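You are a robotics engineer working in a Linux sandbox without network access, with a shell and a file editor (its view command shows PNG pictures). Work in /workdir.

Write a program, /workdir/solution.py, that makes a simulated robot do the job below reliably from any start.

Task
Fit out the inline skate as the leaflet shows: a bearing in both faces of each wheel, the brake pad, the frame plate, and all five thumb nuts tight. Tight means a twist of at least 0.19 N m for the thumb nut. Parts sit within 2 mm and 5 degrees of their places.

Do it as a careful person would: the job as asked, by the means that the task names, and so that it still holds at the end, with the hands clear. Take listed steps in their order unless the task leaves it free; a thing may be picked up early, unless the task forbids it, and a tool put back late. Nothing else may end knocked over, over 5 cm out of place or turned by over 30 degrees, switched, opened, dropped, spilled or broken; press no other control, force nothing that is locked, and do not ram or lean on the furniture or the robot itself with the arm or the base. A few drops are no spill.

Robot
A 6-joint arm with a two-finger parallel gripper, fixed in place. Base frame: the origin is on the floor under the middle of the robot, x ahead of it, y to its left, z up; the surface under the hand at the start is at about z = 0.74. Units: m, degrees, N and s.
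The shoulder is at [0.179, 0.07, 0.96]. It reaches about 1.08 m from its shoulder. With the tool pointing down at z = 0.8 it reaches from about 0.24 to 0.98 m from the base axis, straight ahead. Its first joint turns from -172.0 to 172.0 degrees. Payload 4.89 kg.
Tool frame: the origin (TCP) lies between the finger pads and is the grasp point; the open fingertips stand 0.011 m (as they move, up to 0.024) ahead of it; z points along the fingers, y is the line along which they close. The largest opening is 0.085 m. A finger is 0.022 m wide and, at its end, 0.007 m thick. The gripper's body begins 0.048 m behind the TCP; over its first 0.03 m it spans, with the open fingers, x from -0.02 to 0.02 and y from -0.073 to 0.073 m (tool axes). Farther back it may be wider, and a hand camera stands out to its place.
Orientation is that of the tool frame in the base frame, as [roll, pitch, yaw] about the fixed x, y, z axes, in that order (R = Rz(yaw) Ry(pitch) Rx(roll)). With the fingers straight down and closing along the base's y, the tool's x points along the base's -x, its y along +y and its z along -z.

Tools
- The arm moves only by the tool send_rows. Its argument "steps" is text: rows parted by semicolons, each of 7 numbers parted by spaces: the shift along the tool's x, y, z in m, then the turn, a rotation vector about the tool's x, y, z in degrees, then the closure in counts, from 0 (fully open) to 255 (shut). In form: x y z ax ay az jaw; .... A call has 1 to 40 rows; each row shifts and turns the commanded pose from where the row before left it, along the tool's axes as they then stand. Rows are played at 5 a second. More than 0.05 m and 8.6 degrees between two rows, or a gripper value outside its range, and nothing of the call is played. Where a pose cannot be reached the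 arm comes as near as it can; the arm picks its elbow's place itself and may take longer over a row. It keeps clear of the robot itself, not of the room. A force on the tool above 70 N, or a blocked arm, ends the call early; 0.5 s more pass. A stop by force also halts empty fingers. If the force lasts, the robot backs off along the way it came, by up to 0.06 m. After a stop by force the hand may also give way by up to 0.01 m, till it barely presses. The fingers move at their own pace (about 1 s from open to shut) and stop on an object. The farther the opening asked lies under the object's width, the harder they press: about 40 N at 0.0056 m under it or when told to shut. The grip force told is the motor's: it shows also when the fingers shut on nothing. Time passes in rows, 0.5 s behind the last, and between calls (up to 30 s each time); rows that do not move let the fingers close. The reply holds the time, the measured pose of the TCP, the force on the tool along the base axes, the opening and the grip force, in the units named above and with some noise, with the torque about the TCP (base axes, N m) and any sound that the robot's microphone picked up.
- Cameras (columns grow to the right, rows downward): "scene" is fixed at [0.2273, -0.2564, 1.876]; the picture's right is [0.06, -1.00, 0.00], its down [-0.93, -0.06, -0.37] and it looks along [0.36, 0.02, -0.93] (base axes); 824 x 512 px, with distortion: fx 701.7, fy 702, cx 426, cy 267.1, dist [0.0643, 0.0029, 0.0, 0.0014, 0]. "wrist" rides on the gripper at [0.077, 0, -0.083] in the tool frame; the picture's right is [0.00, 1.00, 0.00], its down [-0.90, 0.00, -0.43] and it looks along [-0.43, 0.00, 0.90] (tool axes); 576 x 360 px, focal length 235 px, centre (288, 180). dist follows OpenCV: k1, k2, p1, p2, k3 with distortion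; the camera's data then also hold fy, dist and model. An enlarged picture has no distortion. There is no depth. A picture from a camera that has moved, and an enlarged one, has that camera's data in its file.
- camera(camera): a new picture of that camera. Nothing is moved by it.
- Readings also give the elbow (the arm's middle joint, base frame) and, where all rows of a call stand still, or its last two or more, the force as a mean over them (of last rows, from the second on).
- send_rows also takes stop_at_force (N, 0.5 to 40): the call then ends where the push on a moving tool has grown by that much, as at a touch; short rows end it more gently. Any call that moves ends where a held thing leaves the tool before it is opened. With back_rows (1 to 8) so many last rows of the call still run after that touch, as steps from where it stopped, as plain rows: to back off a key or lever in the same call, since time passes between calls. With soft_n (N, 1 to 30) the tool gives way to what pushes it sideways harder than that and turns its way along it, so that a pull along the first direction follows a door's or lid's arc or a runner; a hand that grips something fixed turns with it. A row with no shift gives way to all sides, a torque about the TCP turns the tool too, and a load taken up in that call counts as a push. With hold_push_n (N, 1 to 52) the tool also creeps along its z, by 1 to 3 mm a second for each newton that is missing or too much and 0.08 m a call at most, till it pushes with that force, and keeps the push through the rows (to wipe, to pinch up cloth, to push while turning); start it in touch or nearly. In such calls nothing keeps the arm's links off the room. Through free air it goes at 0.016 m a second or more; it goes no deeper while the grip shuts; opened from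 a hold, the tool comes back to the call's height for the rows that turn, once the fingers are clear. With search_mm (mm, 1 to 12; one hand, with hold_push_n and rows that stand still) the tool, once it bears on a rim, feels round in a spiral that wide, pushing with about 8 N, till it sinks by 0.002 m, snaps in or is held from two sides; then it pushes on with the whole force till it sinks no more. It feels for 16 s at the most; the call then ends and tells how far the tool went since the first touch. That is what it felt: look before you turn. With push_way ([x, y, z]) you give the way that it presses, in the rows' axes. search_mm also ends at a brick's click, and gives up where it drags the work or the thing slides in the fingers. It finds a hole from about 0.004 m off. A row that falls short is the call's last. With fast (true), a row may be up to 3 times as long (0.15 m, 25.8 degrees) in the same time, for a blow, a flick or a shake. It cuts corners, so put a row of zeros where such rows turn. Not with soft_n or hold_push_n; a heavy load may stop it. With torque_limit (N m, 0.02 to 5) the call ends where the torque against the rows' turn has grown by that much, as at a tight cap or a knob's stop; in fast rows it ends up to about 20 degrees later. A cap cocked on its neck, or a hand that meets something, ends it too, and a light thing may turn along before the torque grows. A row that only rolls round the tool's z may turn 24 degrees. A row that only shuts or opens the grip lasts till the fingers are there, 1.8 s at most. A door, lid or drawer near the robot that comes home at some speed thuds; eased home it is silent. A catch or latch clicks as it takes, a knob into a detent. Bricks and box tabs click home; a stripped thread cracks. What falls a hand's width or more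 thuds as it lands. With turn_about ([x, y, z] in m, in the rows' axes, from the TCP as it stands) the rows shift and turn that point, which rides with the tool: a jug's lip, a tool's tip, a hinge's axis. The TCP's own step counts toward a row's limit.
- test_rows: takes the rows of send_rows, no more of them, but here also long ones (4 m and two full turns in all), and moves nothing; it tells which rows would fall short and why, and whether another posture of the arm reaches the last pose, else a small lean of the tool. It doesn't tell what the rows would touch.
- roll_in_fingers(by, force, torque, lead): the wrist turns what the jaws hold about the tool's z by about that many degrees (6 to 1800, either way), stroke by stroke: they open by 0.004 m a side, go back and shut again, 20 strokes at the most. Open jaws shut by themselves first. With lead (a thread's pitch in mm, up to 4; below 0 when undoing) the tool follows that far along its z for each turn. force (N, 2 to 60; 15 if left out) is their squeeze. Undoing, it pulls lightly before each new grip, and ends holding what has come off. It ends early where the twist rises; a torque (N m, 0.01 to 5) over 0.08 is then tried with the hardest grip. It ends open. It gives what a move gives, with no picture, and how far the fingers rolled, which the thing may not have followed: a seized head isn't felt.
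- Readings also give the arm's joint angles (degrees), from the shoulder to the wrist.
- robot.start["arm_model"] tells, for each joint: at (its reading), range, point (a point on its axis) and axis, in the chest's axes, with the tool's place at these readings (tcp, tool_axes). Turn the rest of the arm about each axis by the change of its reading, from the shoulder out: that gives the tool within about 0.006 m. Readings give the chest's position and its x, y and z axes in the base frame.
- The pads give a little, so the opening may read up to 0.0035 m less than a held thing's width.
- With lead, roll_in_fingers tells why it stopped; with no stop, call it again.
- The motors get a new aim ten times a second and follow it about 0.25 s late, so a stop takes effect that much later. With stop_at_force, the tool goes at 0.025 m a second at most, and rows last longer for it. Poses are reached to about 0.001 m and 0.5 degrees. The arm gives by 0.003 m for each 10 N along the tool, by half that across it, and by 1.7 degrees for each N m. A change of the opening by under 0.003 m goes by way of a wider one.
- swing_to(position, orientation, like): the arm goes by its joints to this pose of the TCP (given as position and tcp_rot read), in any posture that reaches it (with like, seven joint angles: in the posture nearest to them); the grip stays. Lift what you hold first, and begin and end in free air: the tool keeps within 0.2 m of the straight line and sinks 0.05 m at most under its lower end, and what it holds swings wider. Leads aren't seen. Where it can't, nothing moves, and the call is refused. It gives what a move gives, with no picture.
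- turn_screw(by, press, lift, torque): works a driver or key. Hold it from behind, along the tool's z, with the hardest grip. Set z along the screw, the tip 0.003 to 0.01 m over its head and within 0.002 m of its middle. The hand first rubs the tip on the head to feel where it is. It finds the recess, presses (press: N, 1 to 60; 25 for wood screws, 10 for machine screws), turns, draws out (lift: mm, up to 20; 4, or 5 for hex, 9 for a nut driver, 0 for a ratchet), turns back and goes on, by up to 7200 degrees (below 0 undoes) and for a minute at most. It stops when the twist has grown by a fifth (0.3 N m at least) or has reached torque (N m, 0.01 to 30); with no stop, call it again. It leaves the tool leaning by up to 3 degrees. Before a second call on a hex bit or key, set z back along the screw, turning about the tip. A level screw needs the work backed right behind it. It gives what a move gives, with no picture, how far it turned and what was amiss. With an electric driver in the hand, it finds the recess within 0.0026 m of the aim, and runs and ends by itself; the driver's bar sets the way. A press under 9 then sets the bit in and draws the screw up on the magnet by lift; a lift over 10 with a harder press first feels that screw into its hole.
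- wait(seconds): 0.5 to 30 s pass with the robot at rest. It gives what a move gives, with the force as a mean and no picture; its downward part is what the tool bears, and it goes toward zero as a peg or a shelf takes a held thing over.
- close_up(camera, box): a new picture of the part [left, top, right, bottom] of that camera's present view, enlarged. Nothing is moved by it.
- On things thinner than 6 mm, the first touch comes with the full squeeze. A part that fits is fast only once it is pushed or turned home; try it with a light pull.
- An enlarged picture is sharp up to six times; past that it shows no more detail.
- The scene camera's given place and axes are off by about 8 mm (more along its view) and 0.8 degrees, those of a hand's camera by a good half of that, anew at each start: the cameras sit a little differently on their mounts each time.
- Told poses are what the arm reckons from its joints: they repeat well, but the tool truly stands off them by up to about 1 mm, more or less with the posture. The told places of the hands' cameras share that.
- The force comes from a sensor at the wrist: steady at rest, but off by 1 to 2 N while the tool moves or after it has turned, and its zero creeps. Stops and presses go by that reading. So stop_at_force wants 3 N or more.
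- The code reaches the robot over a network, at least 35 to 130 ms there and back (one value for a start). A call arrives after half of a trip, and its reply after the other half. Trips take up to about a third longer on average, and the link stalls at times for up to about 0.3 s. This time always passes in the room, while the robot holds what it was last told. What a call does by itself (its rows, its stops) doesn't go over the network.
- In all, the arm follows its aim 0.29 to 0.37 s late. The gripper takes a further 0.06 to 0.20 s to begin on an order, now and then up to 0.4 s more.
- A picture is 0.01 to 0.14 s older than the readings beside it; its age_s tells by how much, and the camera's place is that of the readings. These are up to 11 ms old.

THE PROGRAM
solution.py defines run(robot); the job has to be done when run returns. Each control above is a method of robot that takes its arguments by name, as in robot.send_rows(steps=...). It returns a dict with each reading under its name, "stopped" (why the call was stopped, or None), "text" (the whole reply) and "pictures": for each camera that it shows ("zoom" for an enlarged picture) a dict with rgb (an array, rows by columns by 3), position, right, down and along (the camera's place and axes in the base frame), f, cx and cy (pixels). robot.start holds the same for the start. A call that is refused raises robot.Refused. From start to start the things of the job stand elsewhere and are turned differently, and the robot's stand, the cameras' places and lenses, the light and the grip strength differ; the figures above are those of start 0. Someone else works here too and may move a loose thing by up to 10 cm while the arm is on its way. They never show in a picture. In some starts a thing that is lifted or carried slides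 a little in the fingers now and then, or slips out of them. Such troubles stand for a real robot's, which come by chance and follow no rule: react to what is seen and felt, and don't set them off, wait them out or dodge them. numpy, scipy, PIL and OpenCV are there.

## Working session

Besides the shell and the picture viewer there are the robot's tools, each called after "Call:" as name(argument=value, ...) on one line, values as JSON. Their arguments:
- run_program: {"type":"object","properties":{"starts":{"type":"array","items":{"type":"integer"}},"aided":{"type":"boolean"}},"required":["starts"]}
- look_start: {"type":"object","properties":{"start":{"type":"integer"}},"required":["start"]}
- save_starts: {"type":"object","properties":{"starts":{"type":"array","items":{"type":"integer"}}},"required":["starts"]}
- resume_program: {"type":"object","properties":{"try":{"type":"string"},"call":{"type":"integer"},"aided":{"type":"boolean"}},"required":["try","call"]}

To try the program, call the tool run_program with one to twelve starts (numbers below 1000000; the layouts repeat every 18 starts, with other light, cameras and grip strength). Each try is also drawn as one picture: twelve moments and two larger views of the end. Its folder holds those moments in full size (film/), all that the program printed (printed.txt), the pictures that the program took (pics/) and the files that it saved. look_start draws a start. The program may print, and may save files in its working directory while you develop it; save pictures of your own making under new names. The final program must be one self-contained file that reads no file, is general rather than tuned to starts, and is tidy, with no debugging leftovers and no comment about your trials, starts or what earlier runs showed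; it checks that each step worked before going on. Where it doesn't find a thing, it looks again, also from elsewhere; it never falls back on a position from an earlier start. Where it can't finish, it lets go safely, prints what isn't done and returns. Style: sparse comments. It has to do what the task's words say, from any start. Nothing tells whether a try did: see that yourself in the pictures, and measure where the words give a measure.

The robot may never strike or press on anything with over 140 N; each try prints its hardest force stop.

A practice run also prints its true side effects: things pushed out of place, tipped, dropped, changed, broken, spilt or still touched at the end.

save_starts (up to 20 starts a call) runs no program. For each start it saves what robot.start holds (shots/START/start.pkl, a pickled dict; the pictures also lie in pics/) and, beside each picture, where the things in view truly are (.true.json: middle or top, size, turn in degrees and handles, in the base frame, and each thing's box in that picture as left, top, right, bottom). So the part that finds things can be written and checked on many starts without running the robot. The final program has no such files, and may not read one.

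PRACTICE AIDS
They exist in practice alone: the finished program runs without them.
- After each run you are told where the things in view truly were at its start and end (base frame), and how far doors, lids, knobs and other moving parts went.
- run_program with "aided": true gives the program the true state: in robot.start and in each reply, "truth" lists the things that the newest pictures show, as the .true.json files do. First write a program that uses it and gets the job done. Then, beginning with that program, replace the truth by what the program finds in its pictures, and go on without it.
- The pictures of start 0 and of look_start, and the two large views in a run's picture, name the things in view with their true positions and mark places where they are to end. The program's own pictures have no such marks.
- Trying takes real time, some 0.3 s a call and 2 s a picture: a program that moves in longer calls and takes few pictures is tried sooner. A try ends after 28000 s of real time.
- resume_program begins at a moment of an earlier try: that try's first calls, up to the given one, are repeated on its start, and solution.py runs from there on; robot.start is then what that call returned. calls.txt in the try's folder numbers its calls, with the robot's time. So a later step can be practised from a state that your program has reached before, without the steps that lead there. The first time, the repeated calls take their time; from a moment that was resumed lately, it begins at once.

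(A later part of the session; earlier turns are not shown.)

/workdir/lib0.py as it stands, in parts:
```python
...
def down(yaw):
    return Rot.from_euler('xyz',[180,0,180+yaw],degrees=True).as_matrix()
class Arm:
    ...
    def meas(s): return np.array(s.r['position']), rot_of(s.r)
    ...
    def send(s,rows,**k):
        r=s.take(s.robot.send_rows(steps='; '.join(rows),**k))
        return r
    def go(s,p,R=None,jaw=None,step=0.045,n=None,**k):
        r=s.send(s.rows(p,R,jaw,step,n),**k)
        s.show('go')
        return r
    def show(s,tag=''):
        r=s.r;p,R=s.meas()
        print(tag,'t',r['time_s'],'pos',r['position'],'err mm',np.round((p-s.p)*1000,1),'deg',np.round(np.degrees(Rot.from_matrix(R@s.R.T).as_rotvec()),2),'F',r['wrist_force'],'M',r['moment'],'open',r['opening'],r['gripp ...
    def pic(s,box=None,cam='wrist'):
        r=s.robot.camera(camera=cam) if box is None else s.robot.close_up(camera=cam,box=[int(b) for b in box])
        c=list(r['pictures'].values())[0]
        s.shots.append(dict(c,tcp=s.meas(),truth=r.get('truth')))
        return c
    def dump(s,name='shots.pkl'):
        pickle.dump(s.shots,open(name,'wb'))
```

Call:
run_program(starts=[14])

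```text
start 14: the program ran to its end; ended at 19 s after 19 calls; force stops 0; side effects: none; picture: runs/004_start14/film.png
truly, at the start (base frame, m): ball bearing middle [0.587, 0.166, 0.76], turned -90.0 degrees; ball bearing middle [0.587, 0.11, 0.76], turned -90.0 degrees; ball bearing middle [0.643, 0.166, 0.76], turned -90.0 degrees; ball bearing middle [0.643, 0.11, 0.76], turned -90.0 degrees; ball bearing middle [0.699, 0.166, 0.76], turned -90.0 degrees; ball bearing middle [0.699, 0.11, 0.76], turned -90.0 degrees; ball bearing middle [0.755, 0.166, 0.76], turned -90.0 degrees; ball bearing middle [0.755, 0.11, 0.76], turned -90.0 degrees; skate wheel middle [0.555, 0.279, 0.751], turned -31.0 degrees; skate wheel middle [0.72, 0.3, 0.751], turned 47.0 degrees; skate wheel middle [0.56, -0.076, 0.751], turned 169.0 degrees; skate wheel middle [0.856, 0.307, 0.751], turned 64.0 degrees; brake pad middle [0.617, -0.476, 0.751], turned 28.0 degrees; outer frame plate middle [0.728, -0.377, 0.755], turned 8.0 degrees; thumb nut middle [0.779, -0.583, 0.747], turned 36.0 degrees; thumb nut middle [0.568, -0.614, 0.747], turned -104.0 degrees
truly, at the end (base frame, m): ball bearing middle [0.587, 0.166, 0.76], turned -90.0 degrees; ball bearing middle [0.587, 0.11, 0.76], turned -90.0 degrees; ball bearing middle [0.643, 0.166, 0.76], turned -90.0 degrees; ball bearing middle [0.643, 0.11, 0.76], turned -90.0 degrees; ball bearing middle [0.699, 0.166, 0.76], turned -90.0 degrees; ball bearing middle [0.699, 0.11, 0.76], turned -90.0 degrees; ball bearing middle [0.755, 0.166, 0.76], turned -90.0 degrees; ball bearing middle [0.755, 0.11, 0.76], turned -90.0 degrees; skate wheel middle [0.555, 0.279, 0.751], turned -31.0 degrees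; skate wheel middle [0.72, 0.3, 0.751], turned 47.0 degrees; skate wheel middle [0.56, -0.076, 0.751], turned 169.0 degrees; skate wheel middle [0.856, 0.307, 0.751], turned 64.0 degrees; brake pad middle [0.617, -0.476, 0.751], turned 28.0 degrees; outer frame plate middle [0.728, -0.377, 0.755], turned 8.0 degrees; thumb nut middle [0.779, -0.583, 0.747], turned 36.0 degrees; thumb nut middle [0.568, -0.614, 0.747], turned -104.0 degrees
04, -0.05, -0.01]
opening: 0.0853
gripper_force: 0.0
joint angles: [-24.0, 15.4, 0.0, 86.0, 101.3, 90.1, -24.0]
elbow: [0.166, -0.039, 1.3701]
joints allow a turn about the tool's z of: [200.0, -150.0]
chest position: [-0.0002, -0.0001, 0.9601]
chest axes: [[1.0, 0.0001, 0.0], [-0.0001, 1.0, 0.0], [0.0, 0.0, 1.0]]
taken dict_keys(['stopped', 'text', 'taken', 'pictures'])
go t 3.2 pos [0.6591, -0.1201, 0.9202] err mm [-0.9 -0.1  0.2] deg [0.1 0.1 0.1] F [0.3, -0.2, 0.2] M [0.01, 0.04, 0.0] open 0.0853 0.0 stop None pics []
go t 4.2 pos [0.6591, -0.1202, 0.9205] err mm [-0.9 -0.2  0.5] deg [-0.   0.1  0.1] F [0.3, -0.3, -0.1] M [0.03, 0.04, 0.0] open 0.0853 0.1 stop None pics []
time_s: 4.2
position: [0.6591, -0.1202, 0.9205]
tcp_rot: [-180.0, -0.1, -179.9]
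wrist_force: [0.3, -0.3, -0.1]
mean force: [0.16, -0.4, -0.09]
moment: [0.03, 0.04, 0.0]
opening: 0.0853
gripper_force: 0.1
joint angles: [-24.0, 21.4, 0.0, 98.1, 119.4, 90.0, -24.0]
elbow: [0.2051, -0.0571, 1.356]
joints allow a turn about the tool's z of: [200.0, -150.0]
chest position: [-0.0002, -0.0001, 0.9601]
chest axes: [[1.0, 0.0, 0.0], [0.0, 1.0, 0.0], [0.0, 0.0, 1.0]]
time_s: 5.7
position: [0.6591, -0.1202, 0.9204]
tcp_rot: [-180.0, -0.1, -179.9]
wrist_force: [0.3, -0.2, -0.3]
mean force: [0.22, -0.3, -0.13]
moment: [0.02, 0.05, 0.0]
opening: 0.0853
gripper_force: 0.1
joint angles: [-24.0, 21.4, 0.0, 98.1, 119.4, 90.0, -24.0]
elbow: [0.2051, -0.0571, 1.356]
chest position: [-0.0002, -0.0001, 0.9601]
chest axes: [[1.0, 0.0, 0.0], [0.0, 1.0, 0.0], [0.0, 0.0, 1.0]]
go t 6.9 pos [0.6199, -0.02, 0.8803] err mm [-0.1  0.   0.3] deg [-0.1  0.   0. ] F [0.1, -0.4, 0.3] M [0.06, 0.0, 0.0] open 0.0853 0.0 stop None pics []
go t 8.9 pos [0.6198, -0.2507, 0.8801] err mm [-0.2 -0.7  0.1] deg [0.2 0.1 0.1] F [-0.2, -0.5, -0.2] M [0.06, -0.02, 0.0] open 0.0853 0.0 stop None pics []
go t 10.4 pos [0.6599, -0.1201, 0.9499] err mm [-0.1 -0.1 -0.1] deg [-0.1  0.1  0.1] F [-0.6, -0.7, -0.1] M [0.11, -0.1, -0.03] open 0.0853 0.1 stop None pics []
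go t 13.2 pos [0.66, -0.1203, 0.9501] err mm [ 0.  -0.3  0.1] deg [0.  0.2 0. ] F [-0.5, -2.5, 1.8] M [0.44, -0.11, 0.11] open 0.0853 0.1 stop None pics []
go t 16.1 pos [0.6599, -0.1204, 0.9501] err mm [-0.1 -0.4  0.1] deg [ 0.  -0.  -0.3] F [0.1, -0.2, -0.2] M [0.02, 0.02, 0.0] open 0.0853 0.1 stop None pics []
go t 18.9 pos [0.6599, -0.1205, 0.9502] err mm [-0.1 -0.5  0.2] deg [-0.1  0.2 -0. ] F [-0.4, 1.2, -2.6] M [-0.28, -0.04, -0.12] open 0.0853 0.2 stop None pics []
```

```bash
cd /workdir; ls runs/004_start14 runs/004_start14/pics; head -c 900 runs/004_start14/printed.txt; cat > mont.py <<'E'
import sys,glob,numpy as np,cv2
from PIL import Image
def mont(files,out,cols=2,size=(800,500)):
    ims=[]
    for f in files:
        im=np.array(Image.open(f).convert('RGB')) if isinstance(f,str) else f
        im=cv2.resize(im,size,interpolation=cv2.INTER_CUBIC if im.shape[1]<size[0] else cv2.INTER_AREA)
        if isinstance(f,str): cv2.putText(im,f.split('/')[-1][:-4],(5,18),0,0.6,(255,255,0),1)
        ims.append(im)
    while len(ims)%cols: ims.append(np.zeros_like(ims[0]))
    Image.fromarray(np.vstack([np.hstack(ims[i:i+cols]) for i in range(0,len(ims),cols)])).save(out)
if __name__=='__main__':
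    cols=int(sys.argv[1]); w=int(sys.argv[2])
    mont(sys.argv[3:],'/workdir/view/a.png',cols,(w,w*5//8))
E
python3 mont.py 2 800 $(ls runs/004_start14/pics/*.png | tail -8)
```

```text
runs/004_start14:
calls.txt
film
film.png
pics
printed.txt
shots.pkl
solution.py

runs/004_start14/pics:
000_scene.json
000_scene.png
000_wrist.json
000_wrist.png
002_wrist.json
002_wrist.png
003_wrist.json
003_wrist.png
005_wrist.json
005_wrist.png
006_zoom.json
006_zoom.png
011_wrist.json
011_wrist.png
012_zoom.json
012_zoom.png
014_wrist.json
014_wrist.png
018_wrist.json
018_wrist.png
022_wrist.json
022_wrist.png
go t 1.8 pos [0.6595, -0.1202, 1.0504] err mm [-0.5 -0.2  0.4] deg [-0.   0.1  0.1] F [-0.3, -0.5, 0.1] M [0.04, -0.05, -0.01] open 0.0853 0.0 stop None pics []
time_s: 1.8
position: [0.6595, -0.1202, 1.0504]
tcp_rot: [-180.0, -0.1, -179.9]
wrist_force: [-0.3, -0.5, 0.1]
moment: [0.04, -0.05, -0.01]
opening: 0.0853
gripper_force: 0.0
joint angles: [-24.0, 15.4, 0.0, 86.0, 101.3, 90.1, -24.0]
elbow: [0.166, -0.039, 1.3701]
joints allow a turn about the tool's z of: [200.0, -150.0
```

View /workdir/view/a.png

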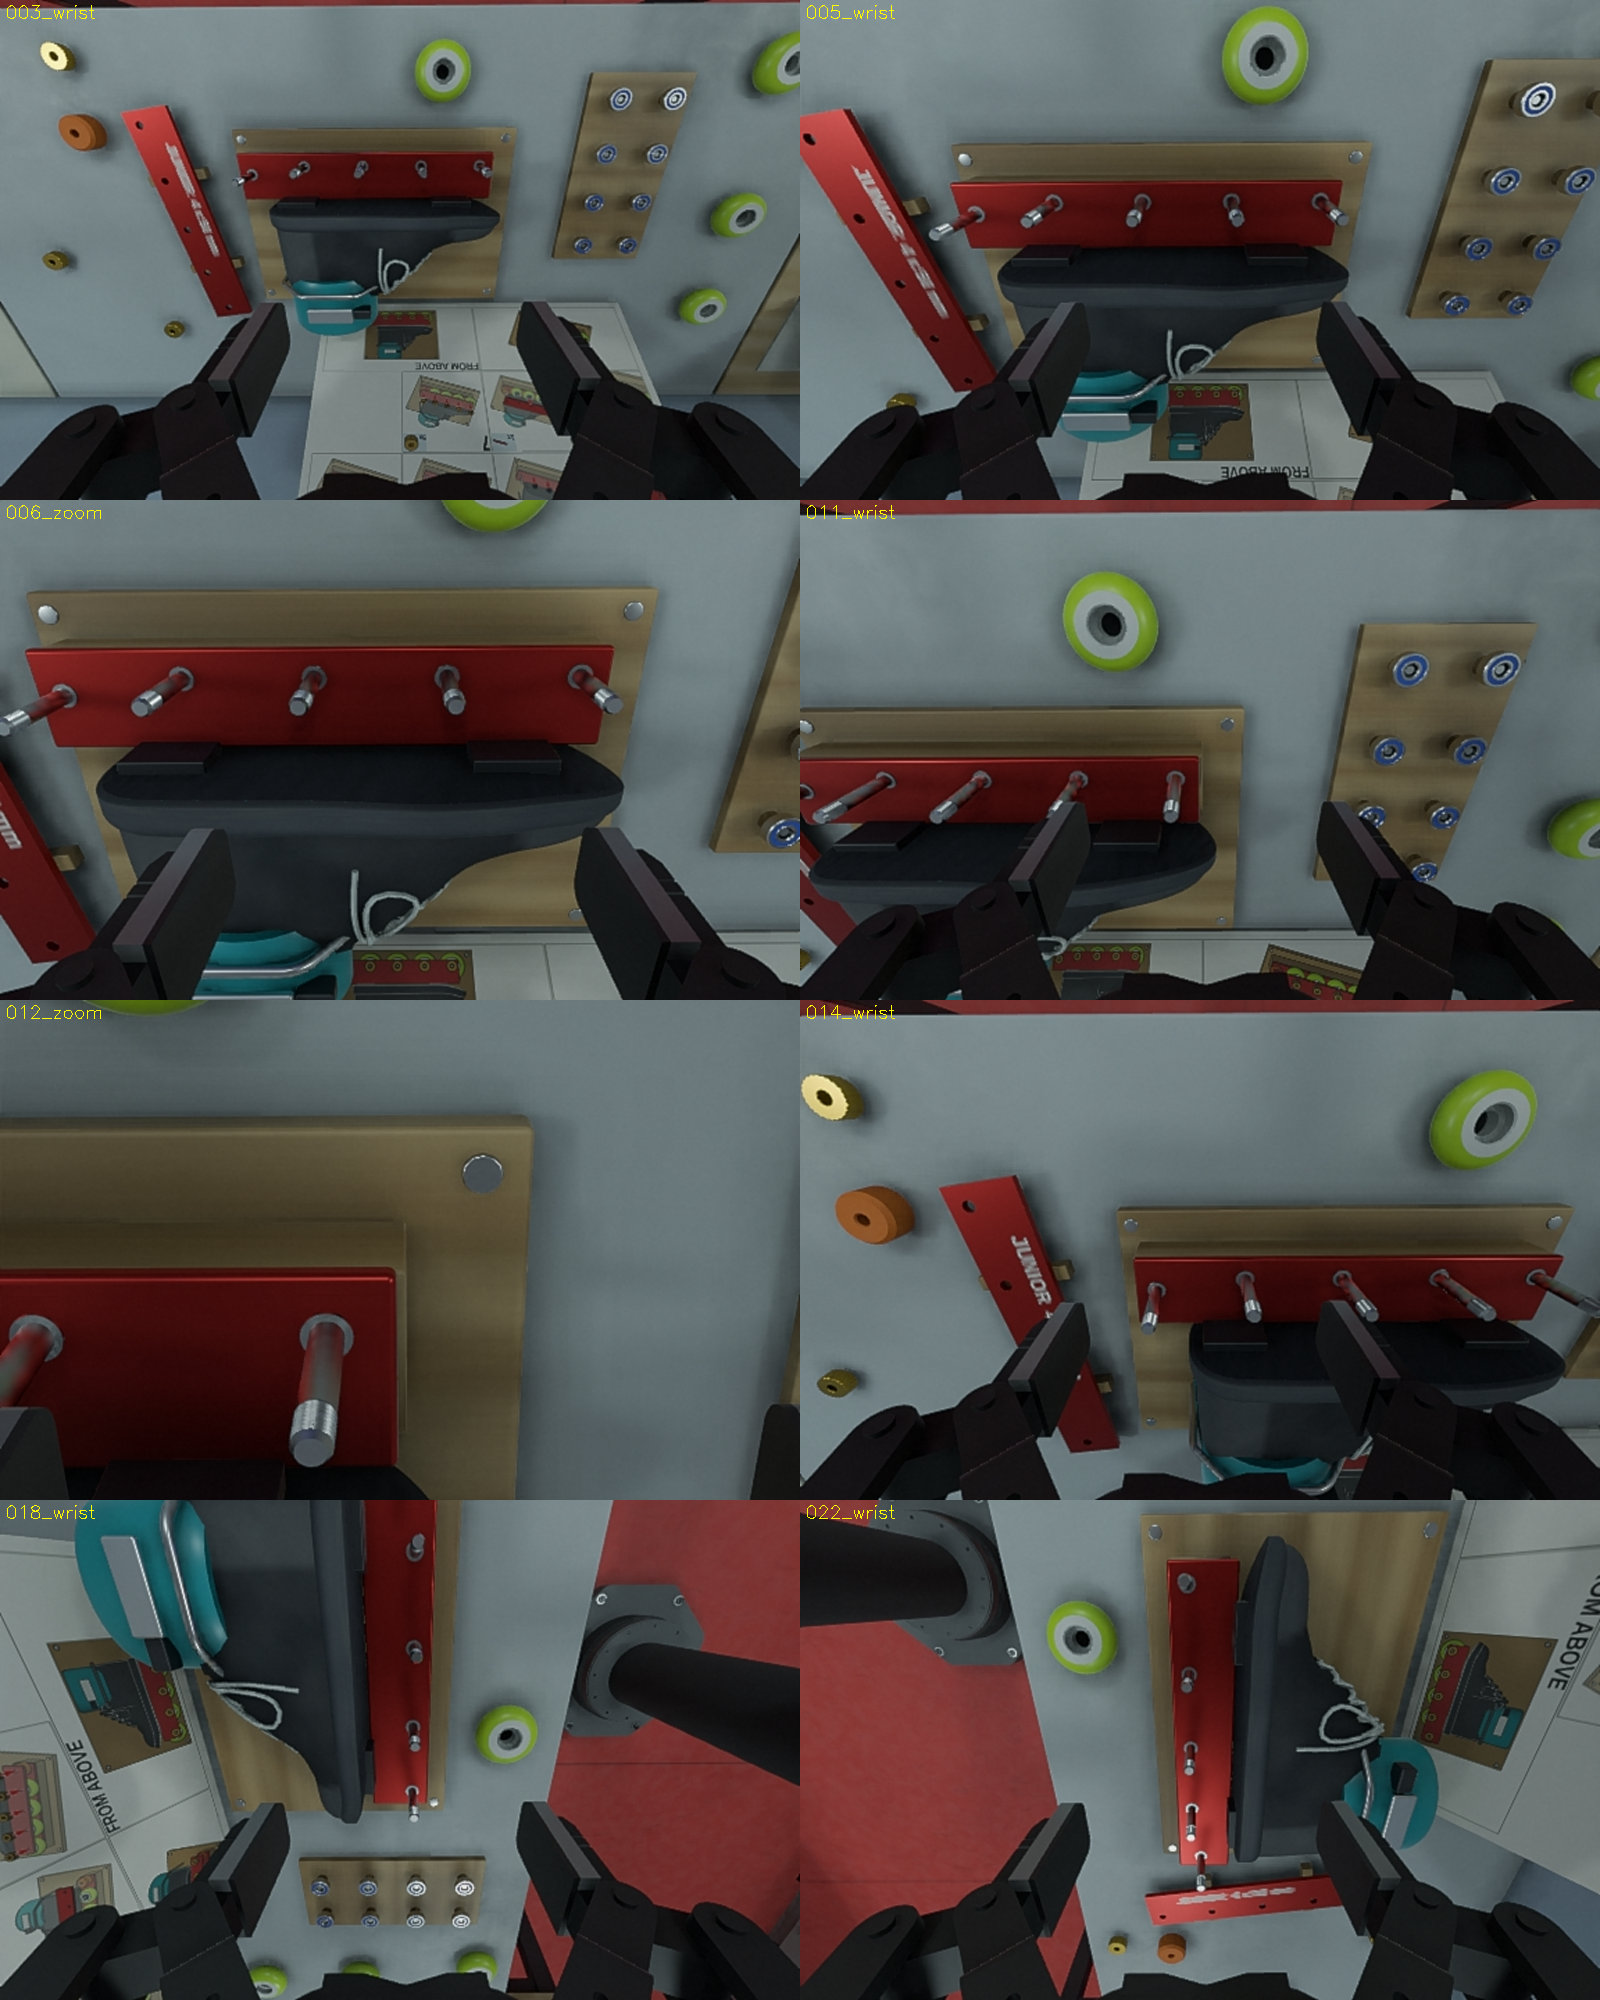

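```bash
cd /workdir; cat >> lib0.py <<'E'
CAM_P=np.array([0.077,0,-0.083])
def project(c,P):
    d=np.asarray(P)-c['position']
    z=d@c['along']
    return np.stack([c['cx']+c['f']*(d@c['right'])/z,c['cy']+c['f']*(d@c['down'])/z],-1)
def wcam(p,R):
    a=np.radians(25.5)
    return dict(position=p+R@CAM_P,right=R@[0,1,0],down=R@[-np.cos(a),0,-np.sin(a)],along=R@[-np.sin(a),0,np.cos(a)],f=234.7,cx=288,cy=180)
def zoom_at(a,P,k):
    u=project(wcam(*a.meas()),P); w,h=576/k,360/k
    l=np.clip(u[0]-w/2,0,576-w);t=np.clip(u[1]-h/2,0,360-h)
    return a.pic([l,t,l+w,t+h])
def view(a,P,yaw,dist,ang=0,tilt=0):
    """camera at dist from P, line of sight ang from the vertical"""
    R=down(yaw)@Rot.from_euler('y',tilt,degrees=True).as_matrix()
    f=down(yaw)@[-np.sin(np.radians(ang)),0,np.cos(np.radians(ang))]
    p=np.array(P)-dist*f-R@CAM_P
    rows=a.rows(p,R)
    for i in range(0,len(rows),38): a.send(rows[i:i+38]+['0 0 0 0 0 0 %d'%a.jaw])
    a.show('view')
E
cat > body.py <<'E'
def run(robot):
    a=Arm(robot)
    B=[0.671,0.138,0.764]
    a.go([0.62,0.1,1.03],down(0))
    for yaw,d,ang,tilt in [(0,.22,10,0),(90,.22,10,0),(45,.3,30,0),(-45,.3,0,0),(-90,.22,10,0),(0,.25,50,-25),(0,.25,0,20)]:
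        view(a,B,yaw,d,ang,tilt)
        a.pic(); zoom_at(a,B,2)
    view(a,[0.587,0.11,0.764],0,.15,0); zoom_at(a,[0.587,0.11,0.764],6)
    view(a,[0.587,0.11,0.764],0,.2,70,-45); zoom_at(a,[0.587,0.11,0.764],6)
    view(a,[0.555,0.279,0.762],0,.15,0); zoom_at(a,[0.555,0.279,0.762],3)
    view(a,[0.555,0.279,0.762],0,.17,35); zoom_at(a,[0.555,0.279,0.762],3)
    view(a,[0.555,0.279,0.762],0,.2,70,-45); zoom_at(a,[0.555,0.279,0.762],3)
    a.go([0.6,0.1,1.03],down(0))
    S=np.array([0.65,-0.13,0.80])
    view(a,S,0,.25,0); a.pic()
    view(a,S,0,.25,75,-50); a.pic(); zoom_at(a,S,4)
    view(a,S,0,.25,0)
    view(a,S,90,.25,0); a.pic()
    view(a,S+[0,-.12,0],90,.25,70,-45); a.pic(); zoom_at(a,S+[0,-.08,0],3)
    view(a,S+[0,-.12,0],90,.3,0)
    view(a,[0.617,-0.476,0.762],0,.3,0)
    view(a,[0.617,-0.476,0.762],0,.17,30);zoom_at(a,[0.617,-0.476,0.762],4)
    view(a,[0.568,-0.614,0.75],0,.17,30);zoom_at(a,[0.568,-0.614,0.75],6)
    view(a,[0.728,-0.377,0.758],0,.3,0)
    view(a,[0.728,-0.377,0.758],90,.25,15);a.pic()
    view(a,[0.728,-0.377,0.758],90,.25,65,-40);a.pic()
    a.dump()
E
cat lib0.py body.py > solution.py
```

```text
(no output)
```

Call:
run_program(starts=[14])

```text
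start 14: the program ran to its end; ended at 64 s after 55 calls; force stops 0; side effects: none; picture: runs/005_start14/film.png
truly, at the start (base frame, m): ball bearing middle [0.587, 0.166, 0.76], turned -90.0 degrees; ball bearing middle [0.587, 0.11, 0.76], turned -90.0 degrees; ball bearing middle [0.643, 0.166, 0.76], turned -90.0 degrees; ball bearing middle [0.643, 0.11, 0.76], turned -90.0 degrees; ball bearing middle [0.699, 0.166, 0.76], turned -90.0 degrees; ball bearing middle [0.699, 0.11, 0.76], turned -90.0 degrees; ball bearing middle [0.755, 0.166, 0.76], turned -90.0 degrees; ball bearing middle [0.755, 0.11, 0.76], turned -90.0 degrees; skate wheel middle [0.555, 0.279, 0.751], turned -31.0 degrees; skate wheel middle [0.72, 0.3, 0.751], turned 47.0 degrees; skate wheel middle [0.56, -0.076, 0.751], turned 169.0 degrees; skate wheel middle [0.856, 0.307, 0.751], turned 64.0 degrees; brake pad middle [0.617, -0.476, 0.751], turned 28.0 degrees; outer frame plate middle [0.728, -0.377, 0.755], turned 8.0 degrees; thumb nut middle [0.779, -0.583, 0.747], turned 36.0 degrees; thumb nut middle [0.568, -0.614, 0.747], turned -104.0 degrees
truly, at the end (base frame, m): ball bearing middle [0.587, 0.166, 0.76], turned -90.0 degrees; ball bearing middle [0.587, 0.11, 0.76], turned -90.0 degrees; ball bearing middle [0.643, 0.166, 0.76], turned -90.0 degrees; ball bearing middle [0.643, 0.11, 0.76], turned -90.0 degrees; ball bearing middle [0.699, 0.166, 0.76], turned -90.0 degrees; ball bearing middle [0.699, 0.11, 0.76], turned -90.0 degrees; ball bearing middle [0.755, 0.166, 0.76], turned -90.0 degrees; ball bearing middle [0.755, 0.11, 0.76], turned -90.0 degrees; skate wheel middle [0.555, 0.279, 0.751], turned -31.0 degrees; skate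 wheel middle [0.72, 0.3, 0.751], turned 47.0 degrees; skate wheel middle [0.56, -0.076, 0.751], turned 169.0 degrees; skate wheel middle [0.856, 0.307, 0.751], turned 64.0 degrees; brake pad middle [0.617, -0.476, 0.751], turned 28.0 degrees; outer frame plate middle [0.728, -0.377, 0.755], turned 8.0 degrees; thumb nut middle [0.568, -0.614, 0.747], turned -104.0 degrees; thumb nut middle [0.621, -0.666, 0.747], turned 178.0 degrees
1  0. ] F [0.7, -0.5, -0.6] M [0.05, 0.1, -0.01] open 0.0853 0.0 stop None pics []
view t 29.1 pos [0.5335, 0.2788, 0.8188] err mm [-1.  -0.2  0.5] deg [-0.  0.  0.] F [-0.4, -0.8, -0.3] M [0.1, -0.05, -0.02] open 0.0853 0.1 stop None pics []
view t 31.1 pos [0.4794, 0.2794, 0.8273] err mm [-0.8  0.4  1.1] deg [ 0.07  0.2  -0.23] F [1.4, -1.5, -0.3] M [0.08, 0.15, 0.16] open 0.0853 0.0 stop None pics []
go t 33.4 pos [0.5992, 0.0993, 1.0308] err mm [-0.8 -0.7  0.8] deg [ 0.   0.2 -0.1] F [-0.5, -0.3, -0.3] M [0.03, -0.07, -0.02] open 0.0853 0.2 stop None pics []
view t 35.6 pos [0.7264, -0.1309, 0.9667] err mm [-0.6 -0.9 -0.3] deg [-0.   0.2  0. ] F [-0.6, -0.1, 0.0] M [-0.01, -0.08, -0.02] open 0.0853 0.1 stop None pics []
view t 38.0 pos [0.5207, -0.1304, 0.8708] err mm [-0.9 -0.4  0.5] deg [ 0.   0.1 -0.2] F [1.6, -1.0, -1.2] M [0.03, 0.06, 0.11] open 0.0853 0.1 stop None pics []
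view t 40.5 pos [0.7259, -0.1305, 0.9668] err mm [-1.1 -0.5 -0.2] deg [ 0.2  0.1 -0. ] F [-0.9, -0.1, 0.0] M [0.0, -0.13, -0.02] open 0.0853 0.1 stop None pics []
view t 43.5 pos [0.649, -0.054, 0.9669] err mm [-1.  -1.  -0.1] deg [ 0.2 -0.1 -0.2] F [0.7, -2.6, 2.2] M [0.47, 0.05, 0.12] open 0.0853 0.0 stop None pics []
view t 46.0 pos [0.6488, -0.3725, 0.8809] err mm [-1.2 -0.7 -0.4] deg [0.   0.14 0.04] F [1.4, -0.8, 0.7] M [-0.01, 0.16, 0.25] open 0.0853 0.1 stop None pics []
view t 49.0 pos [0.649, -0.1733, 1.0174] err mm [-1.  -0.3  0.4] deg [0. 0. 0.] F [0.0, -2.2, 2.4] M [0.39, -0.02, 0.11] open 0.0853 0.0 stop None pics []
view t 52.9 pos [0.6927, -0.4761, 0.9781] err mm [-1.3 -0.1 -0.9] deg [-0.1 -0.1  0.1] F [0.2, -0.7, 0.1] M [0.07, 0.02, 0.0] open 0.0853 0.1 stop None pics []
view t 54.5 pos [0.6078, -0.476, 0.8259] err mm [-1.2  0.  -0.3] deg [-0.  -0.2  0. ] F [0.1, -0.7, 0.3] M [0.09, 0.01, -0.01] open 0.0853 0.1 stop None pics []
view t 56.3 pos [0.5585, -0.6144, 0.8141] err mm [-1.5 -0.4 -0.1] deg [ 0.  -0.1  0. ] F [0.2, -0.1, -0.6] M [0.0, 0.03, 0.01] open 0.0853 0.0 stop None pics []
view t 59.2 pos [0.8037, -0.3772, 0.9741] err mm [-1.3 -0.2 -0.9] deg [-0.1 -0.1  0.1] F [-0.4, -0.2, -0.1] M [0.0, -0.07, 0.0] open 0.0853 0.0 stop None pics []
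view t 62.2 pos [0.7265, -0.365, 0.917] err mm [-1.5 -0.3  0.5] deg [ 0.1 -0.   0. ] F [0.2, -2.4, 1.7] M [0.43, 0.0, 0.11] open 0.0853 0.1 stop None pics []
view t 64.0 pos [0.7257, -0.4744, 0.858] err mm [-2.3 16.8  8.4] deg [-5.6  -0.32 -0.24] F [0.7, -1.0, 1.8] M [-0.01, 0.1, 0.17] open 0.0853 0.0 stop None pics []
```

```bash
cd /workdir; ls runs/005_start14/pics/*.png | wc -l;  python3 mont.py 3 640 $(ls runs/005_start14/pics/*.png | tail -15)
```

```text
31
```

View /workdir/view/a.png

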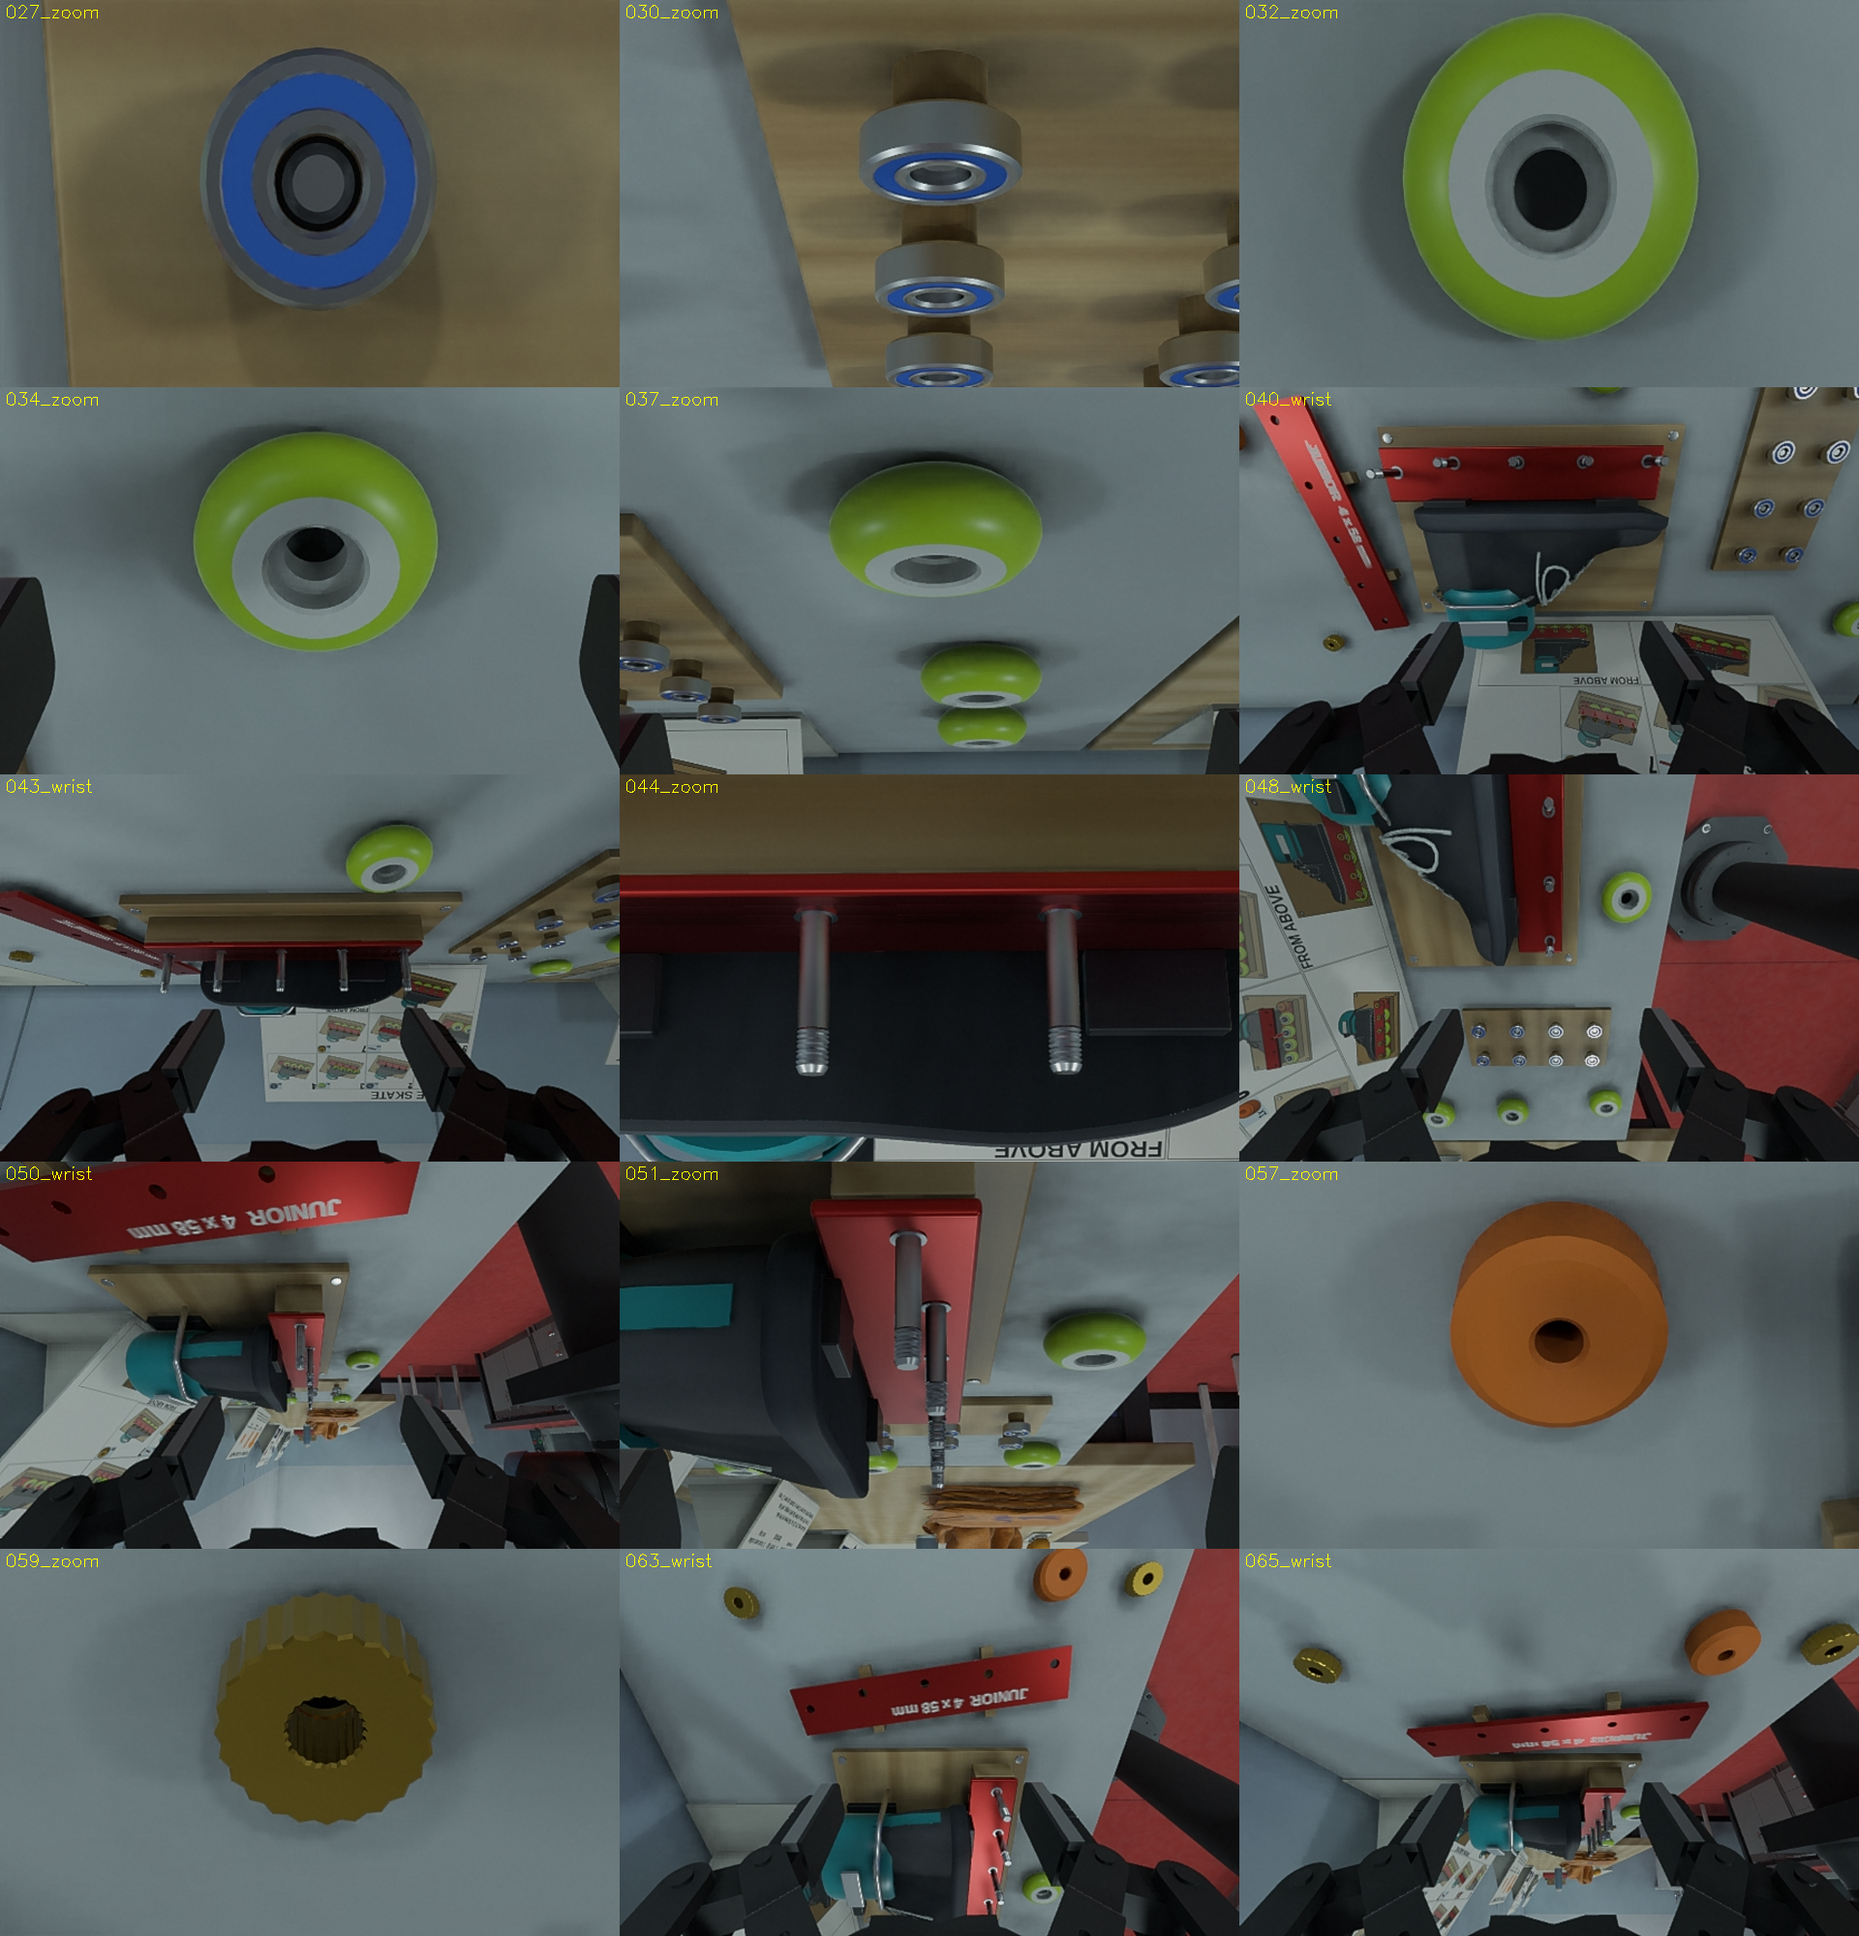

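```bash
cd /workdir; cat > vis0.py <<'E'
import numpy as np,cv2,pickle
from scipy.spatial.transform import Rotation as Rot
from scipy.optimize import least_squares
from scipy import ndimage
def axes(c): return np.stack([c['right'],c['down'],c['along']],1)
def project(c,P):
    d=(np.asarray(P,float)-c['position'])@axes(c)
    return np.stack([c['cx']+c['f']*d[...,0]/d[...,2],c['cy']+c['f']*d[...,1]/d[...,2]],-1)
def ray(c,u):
    u=np.asarray(u,float)
    return np.stack([(u[...,0]-c['cx'])/c['f'],(u[...,1]-c['cy'])/c['f'],np.ones(u.shape[:-1])],-1)@axes(c).T
def onplane(c,u,z):
    d=ray(c,u); return c['position']+d*((z-c['position'][2])/d[...,2])[...,None]
def sample(c,img,P):
    u=project(c,P).astype(np.float32)
    return cv2.remap(img,u[...,0],u[...,1],cv2.INTER_LINEAR,borderMode=cv2.BORDER_CONSTANT,borderValue=np.nan if img.dtype==np.float32 else 0)
def ortho(c,img,P,half,res):
    hx,hy=(half,half) if np.isscalar(half) else half
    gx=np.arange(hx,-hx,-res);gy=np.arange(hy,-hy,-res)
    X,Y=np.meshgrid(gx,gy,indexing='ij')
    return sample(c,img,np.stack([P[0]+X,P[1]+Y,np.full_like(X,P[2])],-1))
def blue(c):
    f=c['rgb'].astype(np.float32); return (f[...,2]-f[...,0])
def ring(c,img,P,edges,win,n=72,it=3):
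    P=np.array(P,float); a=np.arange(n)*2*np.pi/n; e=np.stack([np.cos(a),np.sin(a),0*a],1)
    for k in range(it):
        A=[];b=[];W=[]
        for j,(r,sg) in enumerate(edges):
            t=np.linspace(-win,win,41)
            v=sample(c,img,P+e[:,None]*(r+t)[None,:,None])
            g=sg*np.gradient(ndimage.gaussian_filter1d(v,2,axis=1,mode='nearest'),axis=1)
            ok=np.isfinite(g).all(1); g=np.nan_to_num(g)
            g=np.clip(g-0.5*g.max(1,keepdims=True),0,None)
            w=g.sum(1); pos=(g*t).sum(1)/(w+1e-9)
            oh=np.zeros((n,len(edges)));oh[:,j]=1
            A.append(np.c_[e[:,:2],oh][ok]);b.append(pos[ok])
        A=np.vstack(A);b=np.concatenate(b)
        if len(b)<n*len(edges)*0.8: return None
        w=np.ones(len(b))
        for _ in range(6):
            x=np.linalg.lstsq(A*w[:,None],b*w,rcond=None)[0]; res=b-A@x
            s=1.5*np.median(abs(res))+1e-6; w=1/np.sqrt(1+(res/(2*s))**2)
        P[:2]+=x[:2]
    return P,x[2:]+[r for r,_ in edges],s
def fix(c,x):
    A=axes(c); U,_,V=np.linalg.svd(A);A=U@V
    B=A@Rot.from_rotvec(x[3:6]).as_matrix()
    return dict(c,position=c['position']+A@x[:3],right=B[:,0],down=B[:,1],along=B[:,2],f=c['f']*(1+(x[6] if len(x)>6 else 0)))
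E
cat > t1.py <<'E'
from vis0 import *
np.set_printoptions(precision=3,suppress=True,linewidth=160)
S=pickle.load(open('runs/005_start14/shots.pkl','rb'))
for c in S[:3]+S[-3:]:
    p,R=c['tcp']; print(c['rgb'].shape,c['f'],c['cx'],c['cy'],R.T@(c['position']-p)*1000,(R.T@axes(c)).T.ravel(),c['age_s'])
B=np.array([[x,y,0.764] for x in [.587,.643,.699,.755] for y in [.166,.11]])
for sel in [range(0,14,2),range(1,14,2)]:
  x=np.zeros(7); P=B.copy()
  for it in range(3):
    obs=[]
    for i in sel:
        c=fix(S[i],x); img=blue(c)
        for j,b in enumerate(P):
            b=b.copy()
            if it==0:
                o=ortho(c,img,b,0.02,0.0005)
                if not np.isfinite(o).all(): continue
                m=np.clip(o-20,0,None)
                if m.sum()<100: continue
                cy,cx=ndimage.center_of_mass(m); b[0]+=0.02-cy*.0005;b[1]+=.02-cx*.0005
            r=ring(c,img,b,[(0.0061,1),(0.0091,-1)],0.0015)
            if r is None or r[2]>0.00015: continue
            obs.append((i,j,project(c,r[0])))
            if it==2 and j==1: print(i,j,r[0]*1000,r[1]*1000,r[2]*1000)
    def res(v):
        Q=v[7:].reshape(-1,3); cs={i:fix(S[i],v[:7]) for i in sel}
        return np.concatenate([(project(cs[i],Q[j])-u)/S[i]['f']*np.linalg.norm(Q[j]-S[i]['position'])*1000 for i,j,u in obs])
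    sol=least_squares(res,np.r_[x,P.ravel()],loss='soft_l1',f_scale=0.2,x_scale=1e-3)
    x=sol.x[:7];P=sol.x[7:].reshape(-1,3)
    print(len(obs),'rms',np.sqrt(np.mean(sol.fun**2)),x[:3]*1000,np.degrees(x[3:6]),x[6])
  print(P*1000)
  r=sol.fun.reshape(-1,2)
  for i in sel: print(i,r[[o[0]==i for o in obs]].mean(0),r[[o[0]==i for o in obs]].std(0))
np.save('cal14.npy',x)
E
python3 t1.py
```

```text
(360, 576, 3) 234.7 288.0 180.0 [ 77.444  -0.365 -82.065] [-0.001  1.     0.    -0.902 -0.001 -0.431 -0.431 -0.001  0.902] 0.084
(360, 576, 3) 469.3 286.0 310.0 [ 77.444  -0.365 -82.065] [-0.001  1.     0.    -0.902 -0.001 -0.431 -0.431 -0.001  0.902] 0.09
(360, 576, 3) 234.7 288.0 180.0 [ 77.258   0.522 -82.136] [-0.001  1.     0.    -0.903 -0.001 -0.43  -0.43  -0.     0.903] 0.087
(360, 576, 3) 1407.9 288.0 60.0 [ 77.357  -0.4   -81.835] [-0.     1.     0.    -0.902 -0.    -0.432 -0.432 -0.     0.902] 0.075
(360, 576, 3) 234.7 288.0 180.0 [ 77.357   0.3   -82.035] [-0.     1.     0.001 -0.902  0.    -0.431 -0.431 -0.     0.902] 0.077
(360, 576, 3) 234.7 288.0 180.0 [ 77.75    0.524 -82.572] [ 0.     1.     0.001 -0.902  0.001 -0.431 -0.431 -0.     0.902] 0.08
48 rms 0.11318111270184847 [-0.905  3.33  -1.96 ] [ 0.431 -0.015  0.424] -0.0005861479857062579
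51 rms 0.11123955935824265 [-0.839  3.512 -1.984] [ 0.466 -0.031  0.42 ] -0.0007544457285511203
2 1 [586.266 109.495 761.424] [6.014 9.23 ] 0.06756789896029938
4 1 [586.328 109.403 761.424] [5.709 9.43 ] 0.046701778638123526
6 1 [586.526 109.458 761.424] [5.823 9.349] 0.0735842185443661
8 1 [586.34  109.604 761.424] [5.899 9.34 ] 0.0636754570530419
10 1 [586.552 109.487 761.424] [5.949 9.277] 0.09051609046444185
12 1 [586.542 109.815 761.424] [5.83 9.38] 0.06071040441152889
51 rms 0.11142516248188747 [-0.838  3.52  -1.98 ] [ 0.468 -0.031  0.42 ] -0.0007680656088140515
[[586.516 165.54  761.598]
 [586.437 109.523 761.427]
 [642.492 165.393 761.428]
 [642.406 109.415 761.342]
 [698.489 165.324 761.329]
 [698.372 109.313 761.279]
 [754.683 165.322 760.862]
 [754.543 109.231 760.822]]
0 [0.094 0.018] [0.023 0.05 ]
2 [-0.056  0.007] [0.069 0.048]
4 [0.083 0.111] [0.065 0.057]
6 [ 0.012 -0.005] [0.023 0.085]
8 [0.058 0.051] [0.054 0.062]
10 [ 0.021 -0.116] [0.033 0.012]
12 [-0.268 -0.084] [0.043 0.03 ]
41 rms 0.09061849465939587 [-0.996  3.844 -2.909] [ 0.519 -0.052  0.446] 0.00058909693522727
51 rms 0.10074686680442688 [-1.011  3.782 -2.588] [ 0.518 -0.06   0.473] -0.0003673207966575283
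3 1 [586.322 109.604 762.096] [6.216 8.925] 0.03286786116198922
5 1 [586.37  109.491 762.096] [6.143 9.02 ] 0.05184857475986418
7 1 [586.469 109.585 762.096] [6.155 8.963] 0.03028108901887524
9 1 [586.34  109.708 762.096] [6.22 8.89] 0.045461399252225754
11 1 [586.55  109.678 762.096] [6.193 8.917] 0.05830409564712636
13 1 [586.557 109.863 762.096] [6.203 8.924] 0.03445913827676103
51 rms 0.10073472783561284 [-1.011  3.782 -2.587] [ 0.518 -0.06   0.473] -0.00037128186631456094
[[586.58  165.683 762.222]
 [586.437 109.644 762.096]
 [642.55  165.48  762.193]
 [642.409 109.496 762.092]
 [698.53  165.351 762.069]
 [698.389 109.358 762.011]
 [754.734 165.27  761.485]
 [754.501 109.177 761.631]]
1 [0.109 0.049] [0.023 0.059]
3 [-0.043  0.026] [0.061 0.047]
5 [0.119 0.097] [0.053 0.052]
7 [-0.017 -0.01 ] [0.029 0.047]
9 [0.093 0.02 ] [0.044 0.05 ]
11 [-0.115 -0.118] [0.041 0.028]
13 [-0.166 -0.086] [0.045 0.051]
```

```bash
cd /workdir; cat > t2.py <<'E'
from vis0 import *
from PIL import Image
np.set_printoptions(precision=2,suppress=True,linewidth=160)
S=pickle.load(open('runs/005_start14/shots.pkl','rb'))
x=np.load('cal14.npy')
for i,c in enumerate(S):
    p,R=c['tcp']; print(i,c['f'],(c['position']-p-R@[.077,0,-.0825])*1000, np.degrees(Rot.from_matrix(R).as_euler('xyz')))
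S=[fix(c,x) for c in S]
for c in S: c['position']=c['position']+[0,0,0.0018]
pickle.dump(S,open('S14.pkl','wb'))
def vert(c,P,u,v,hu,hv,res):
    gu=np.arange(-hu,hu,res);gv=np.arange(hv,-hv,-res)
    V,U=np.meshgrid(gv,gu,indexing='ij')
    Q=np.array(P)+U[...,None]*np.array(u)+V[...,None]*np.array(v)
    im=sample(c,c['rgb'],Q)
    im=(255*(im/255.)**0.6).astype(np.uint8)
    for k in range(int(-hu*100),int(hu*100)+1):
        X=int(round((k*.01+hu)/res)); cv2.line(im,(X,0),(X,12),(255,255,0),1); cv2.putText(im,str(k*10),(X+2,24),0,.4,(255,255,0))
    for k in range(int(-hv*100),int(hv*100)+1):
        Y=int(round((hv-k*.01)/res)); cv2.line(im,(0,Y),(12,Y),(255,255,0),1); cv2.putText(im,str(k*10),(14,Y+4),0,.4,(255,255,0))
    return im
if __name__=='__main__':
    a=vert(S[19],[0.65,-0.13,0.785],[0,-1,0],[1,0,0],0.16,0.06,0.0002)
    b=vert(S[20],[0.645,-0.13,0.80],[0,-1,0],[0,0,1],0.16,0.07,0.0002)
    c=vert(S[27],[0.728,-0.377,0.758],[np.cos(.14),np.sin(.14),0],[-np.sin(.14),np.cos(.14),0],0.16,0.05,0.0002)
    Image.fromarray(np.vstack([a,b,c])).save('view/a.png')
E
python3 t2.py
```

```text
0 234.7 [-0.44 -0.37 -0.43] [-180.    -0.1 -179.9]
1 469.3 [-0.44 -0.37 -0.43] [-180.    -0.1 -179.9]
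2 234.7 [-0.52 -0.26 -0.37] [-179.9    0.1  -90.1]
3 469.3 [-0.52 -0.26 -0.37] [-179.9    0.1  -90.1]
4 234.7 [-0.64 -0.56 -0.47] [-179.9    0.1 -134.9]
5 469.3 [-0.64 -0.56 -0.47] [-179.9    0.1 -134.9]
6 234.7 [-0.45 -0.84 -0.13] [-179.9   -0.1  134.9]
7 469.3 [-0.55 -0.84 -0.03] [-179.9   -0.1  134.9]
8 234.7 [-0.41 -0.56 -0.53] [-179.9   -0.1   90.1]
9 469.3 [-0.41 -0.56 -0.53] [-179.9   -0.1   90.1]
10 234.7 [-0.72 -0.04 -0.31] [179.9  24.9 179.9]
11 469.3 [-0.42  0.16 -0.11] [179.9  24.9 179.9]
12 234.7 [-0.2   0.07 -0.89] [179.9 -20.3 179.9]
13 469.3 [-0.2   0.07 -0.89] [179.9 -20.3 179.9]
14 1407.9 [-0.5  -0.45 -0.6 ] [179.8   0.  179.9]
15 1407.9 [-0.93 -0.15 -0.28] [179.9  44.8 179.9]
16 704.0 [-0.44  0.1  -0.73] [180.   -0.1 180. ]
17 704.0 [-0.4 -0.1 -0.6] [180.   0. 180.]
18 704.0 [-0.83 -0.25 -0.38] [179.9  44.8 179.7]
19 234.7 [-0.79 -0.2  -0.37] [-180.    -0.2 -180. ]
20 234.7 [-1.1  -0.39 -0.94] [180.   49.9 179.8]
21 938.6 [-1.   -0.39 -0.94] [180.   49.9 179.8]
22 234.7 [-0.59 -0.11 -0.23] [-179.9    0.2  -90.2]
23 234.7 [-0.79 -0.52 -0.19] [179.8  45.  -90.1]
24 704.0 [-0.79 -0.52 -0.19] [179.8  45.  -90.1]
25 938.6 [-0.51 -0.2  -0.53] [180.    0.2 180. ]
26 1407.9 [-0.36 -0.4  -0.67] [180.    0.1 180. ]
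27 234.7 [-0.3  -0.36 -0.47] [180.    0.1 -90. ]
28 234.7 [-0.52 -0.66 -0.37] [-179.6   34.4  -90. ]
```

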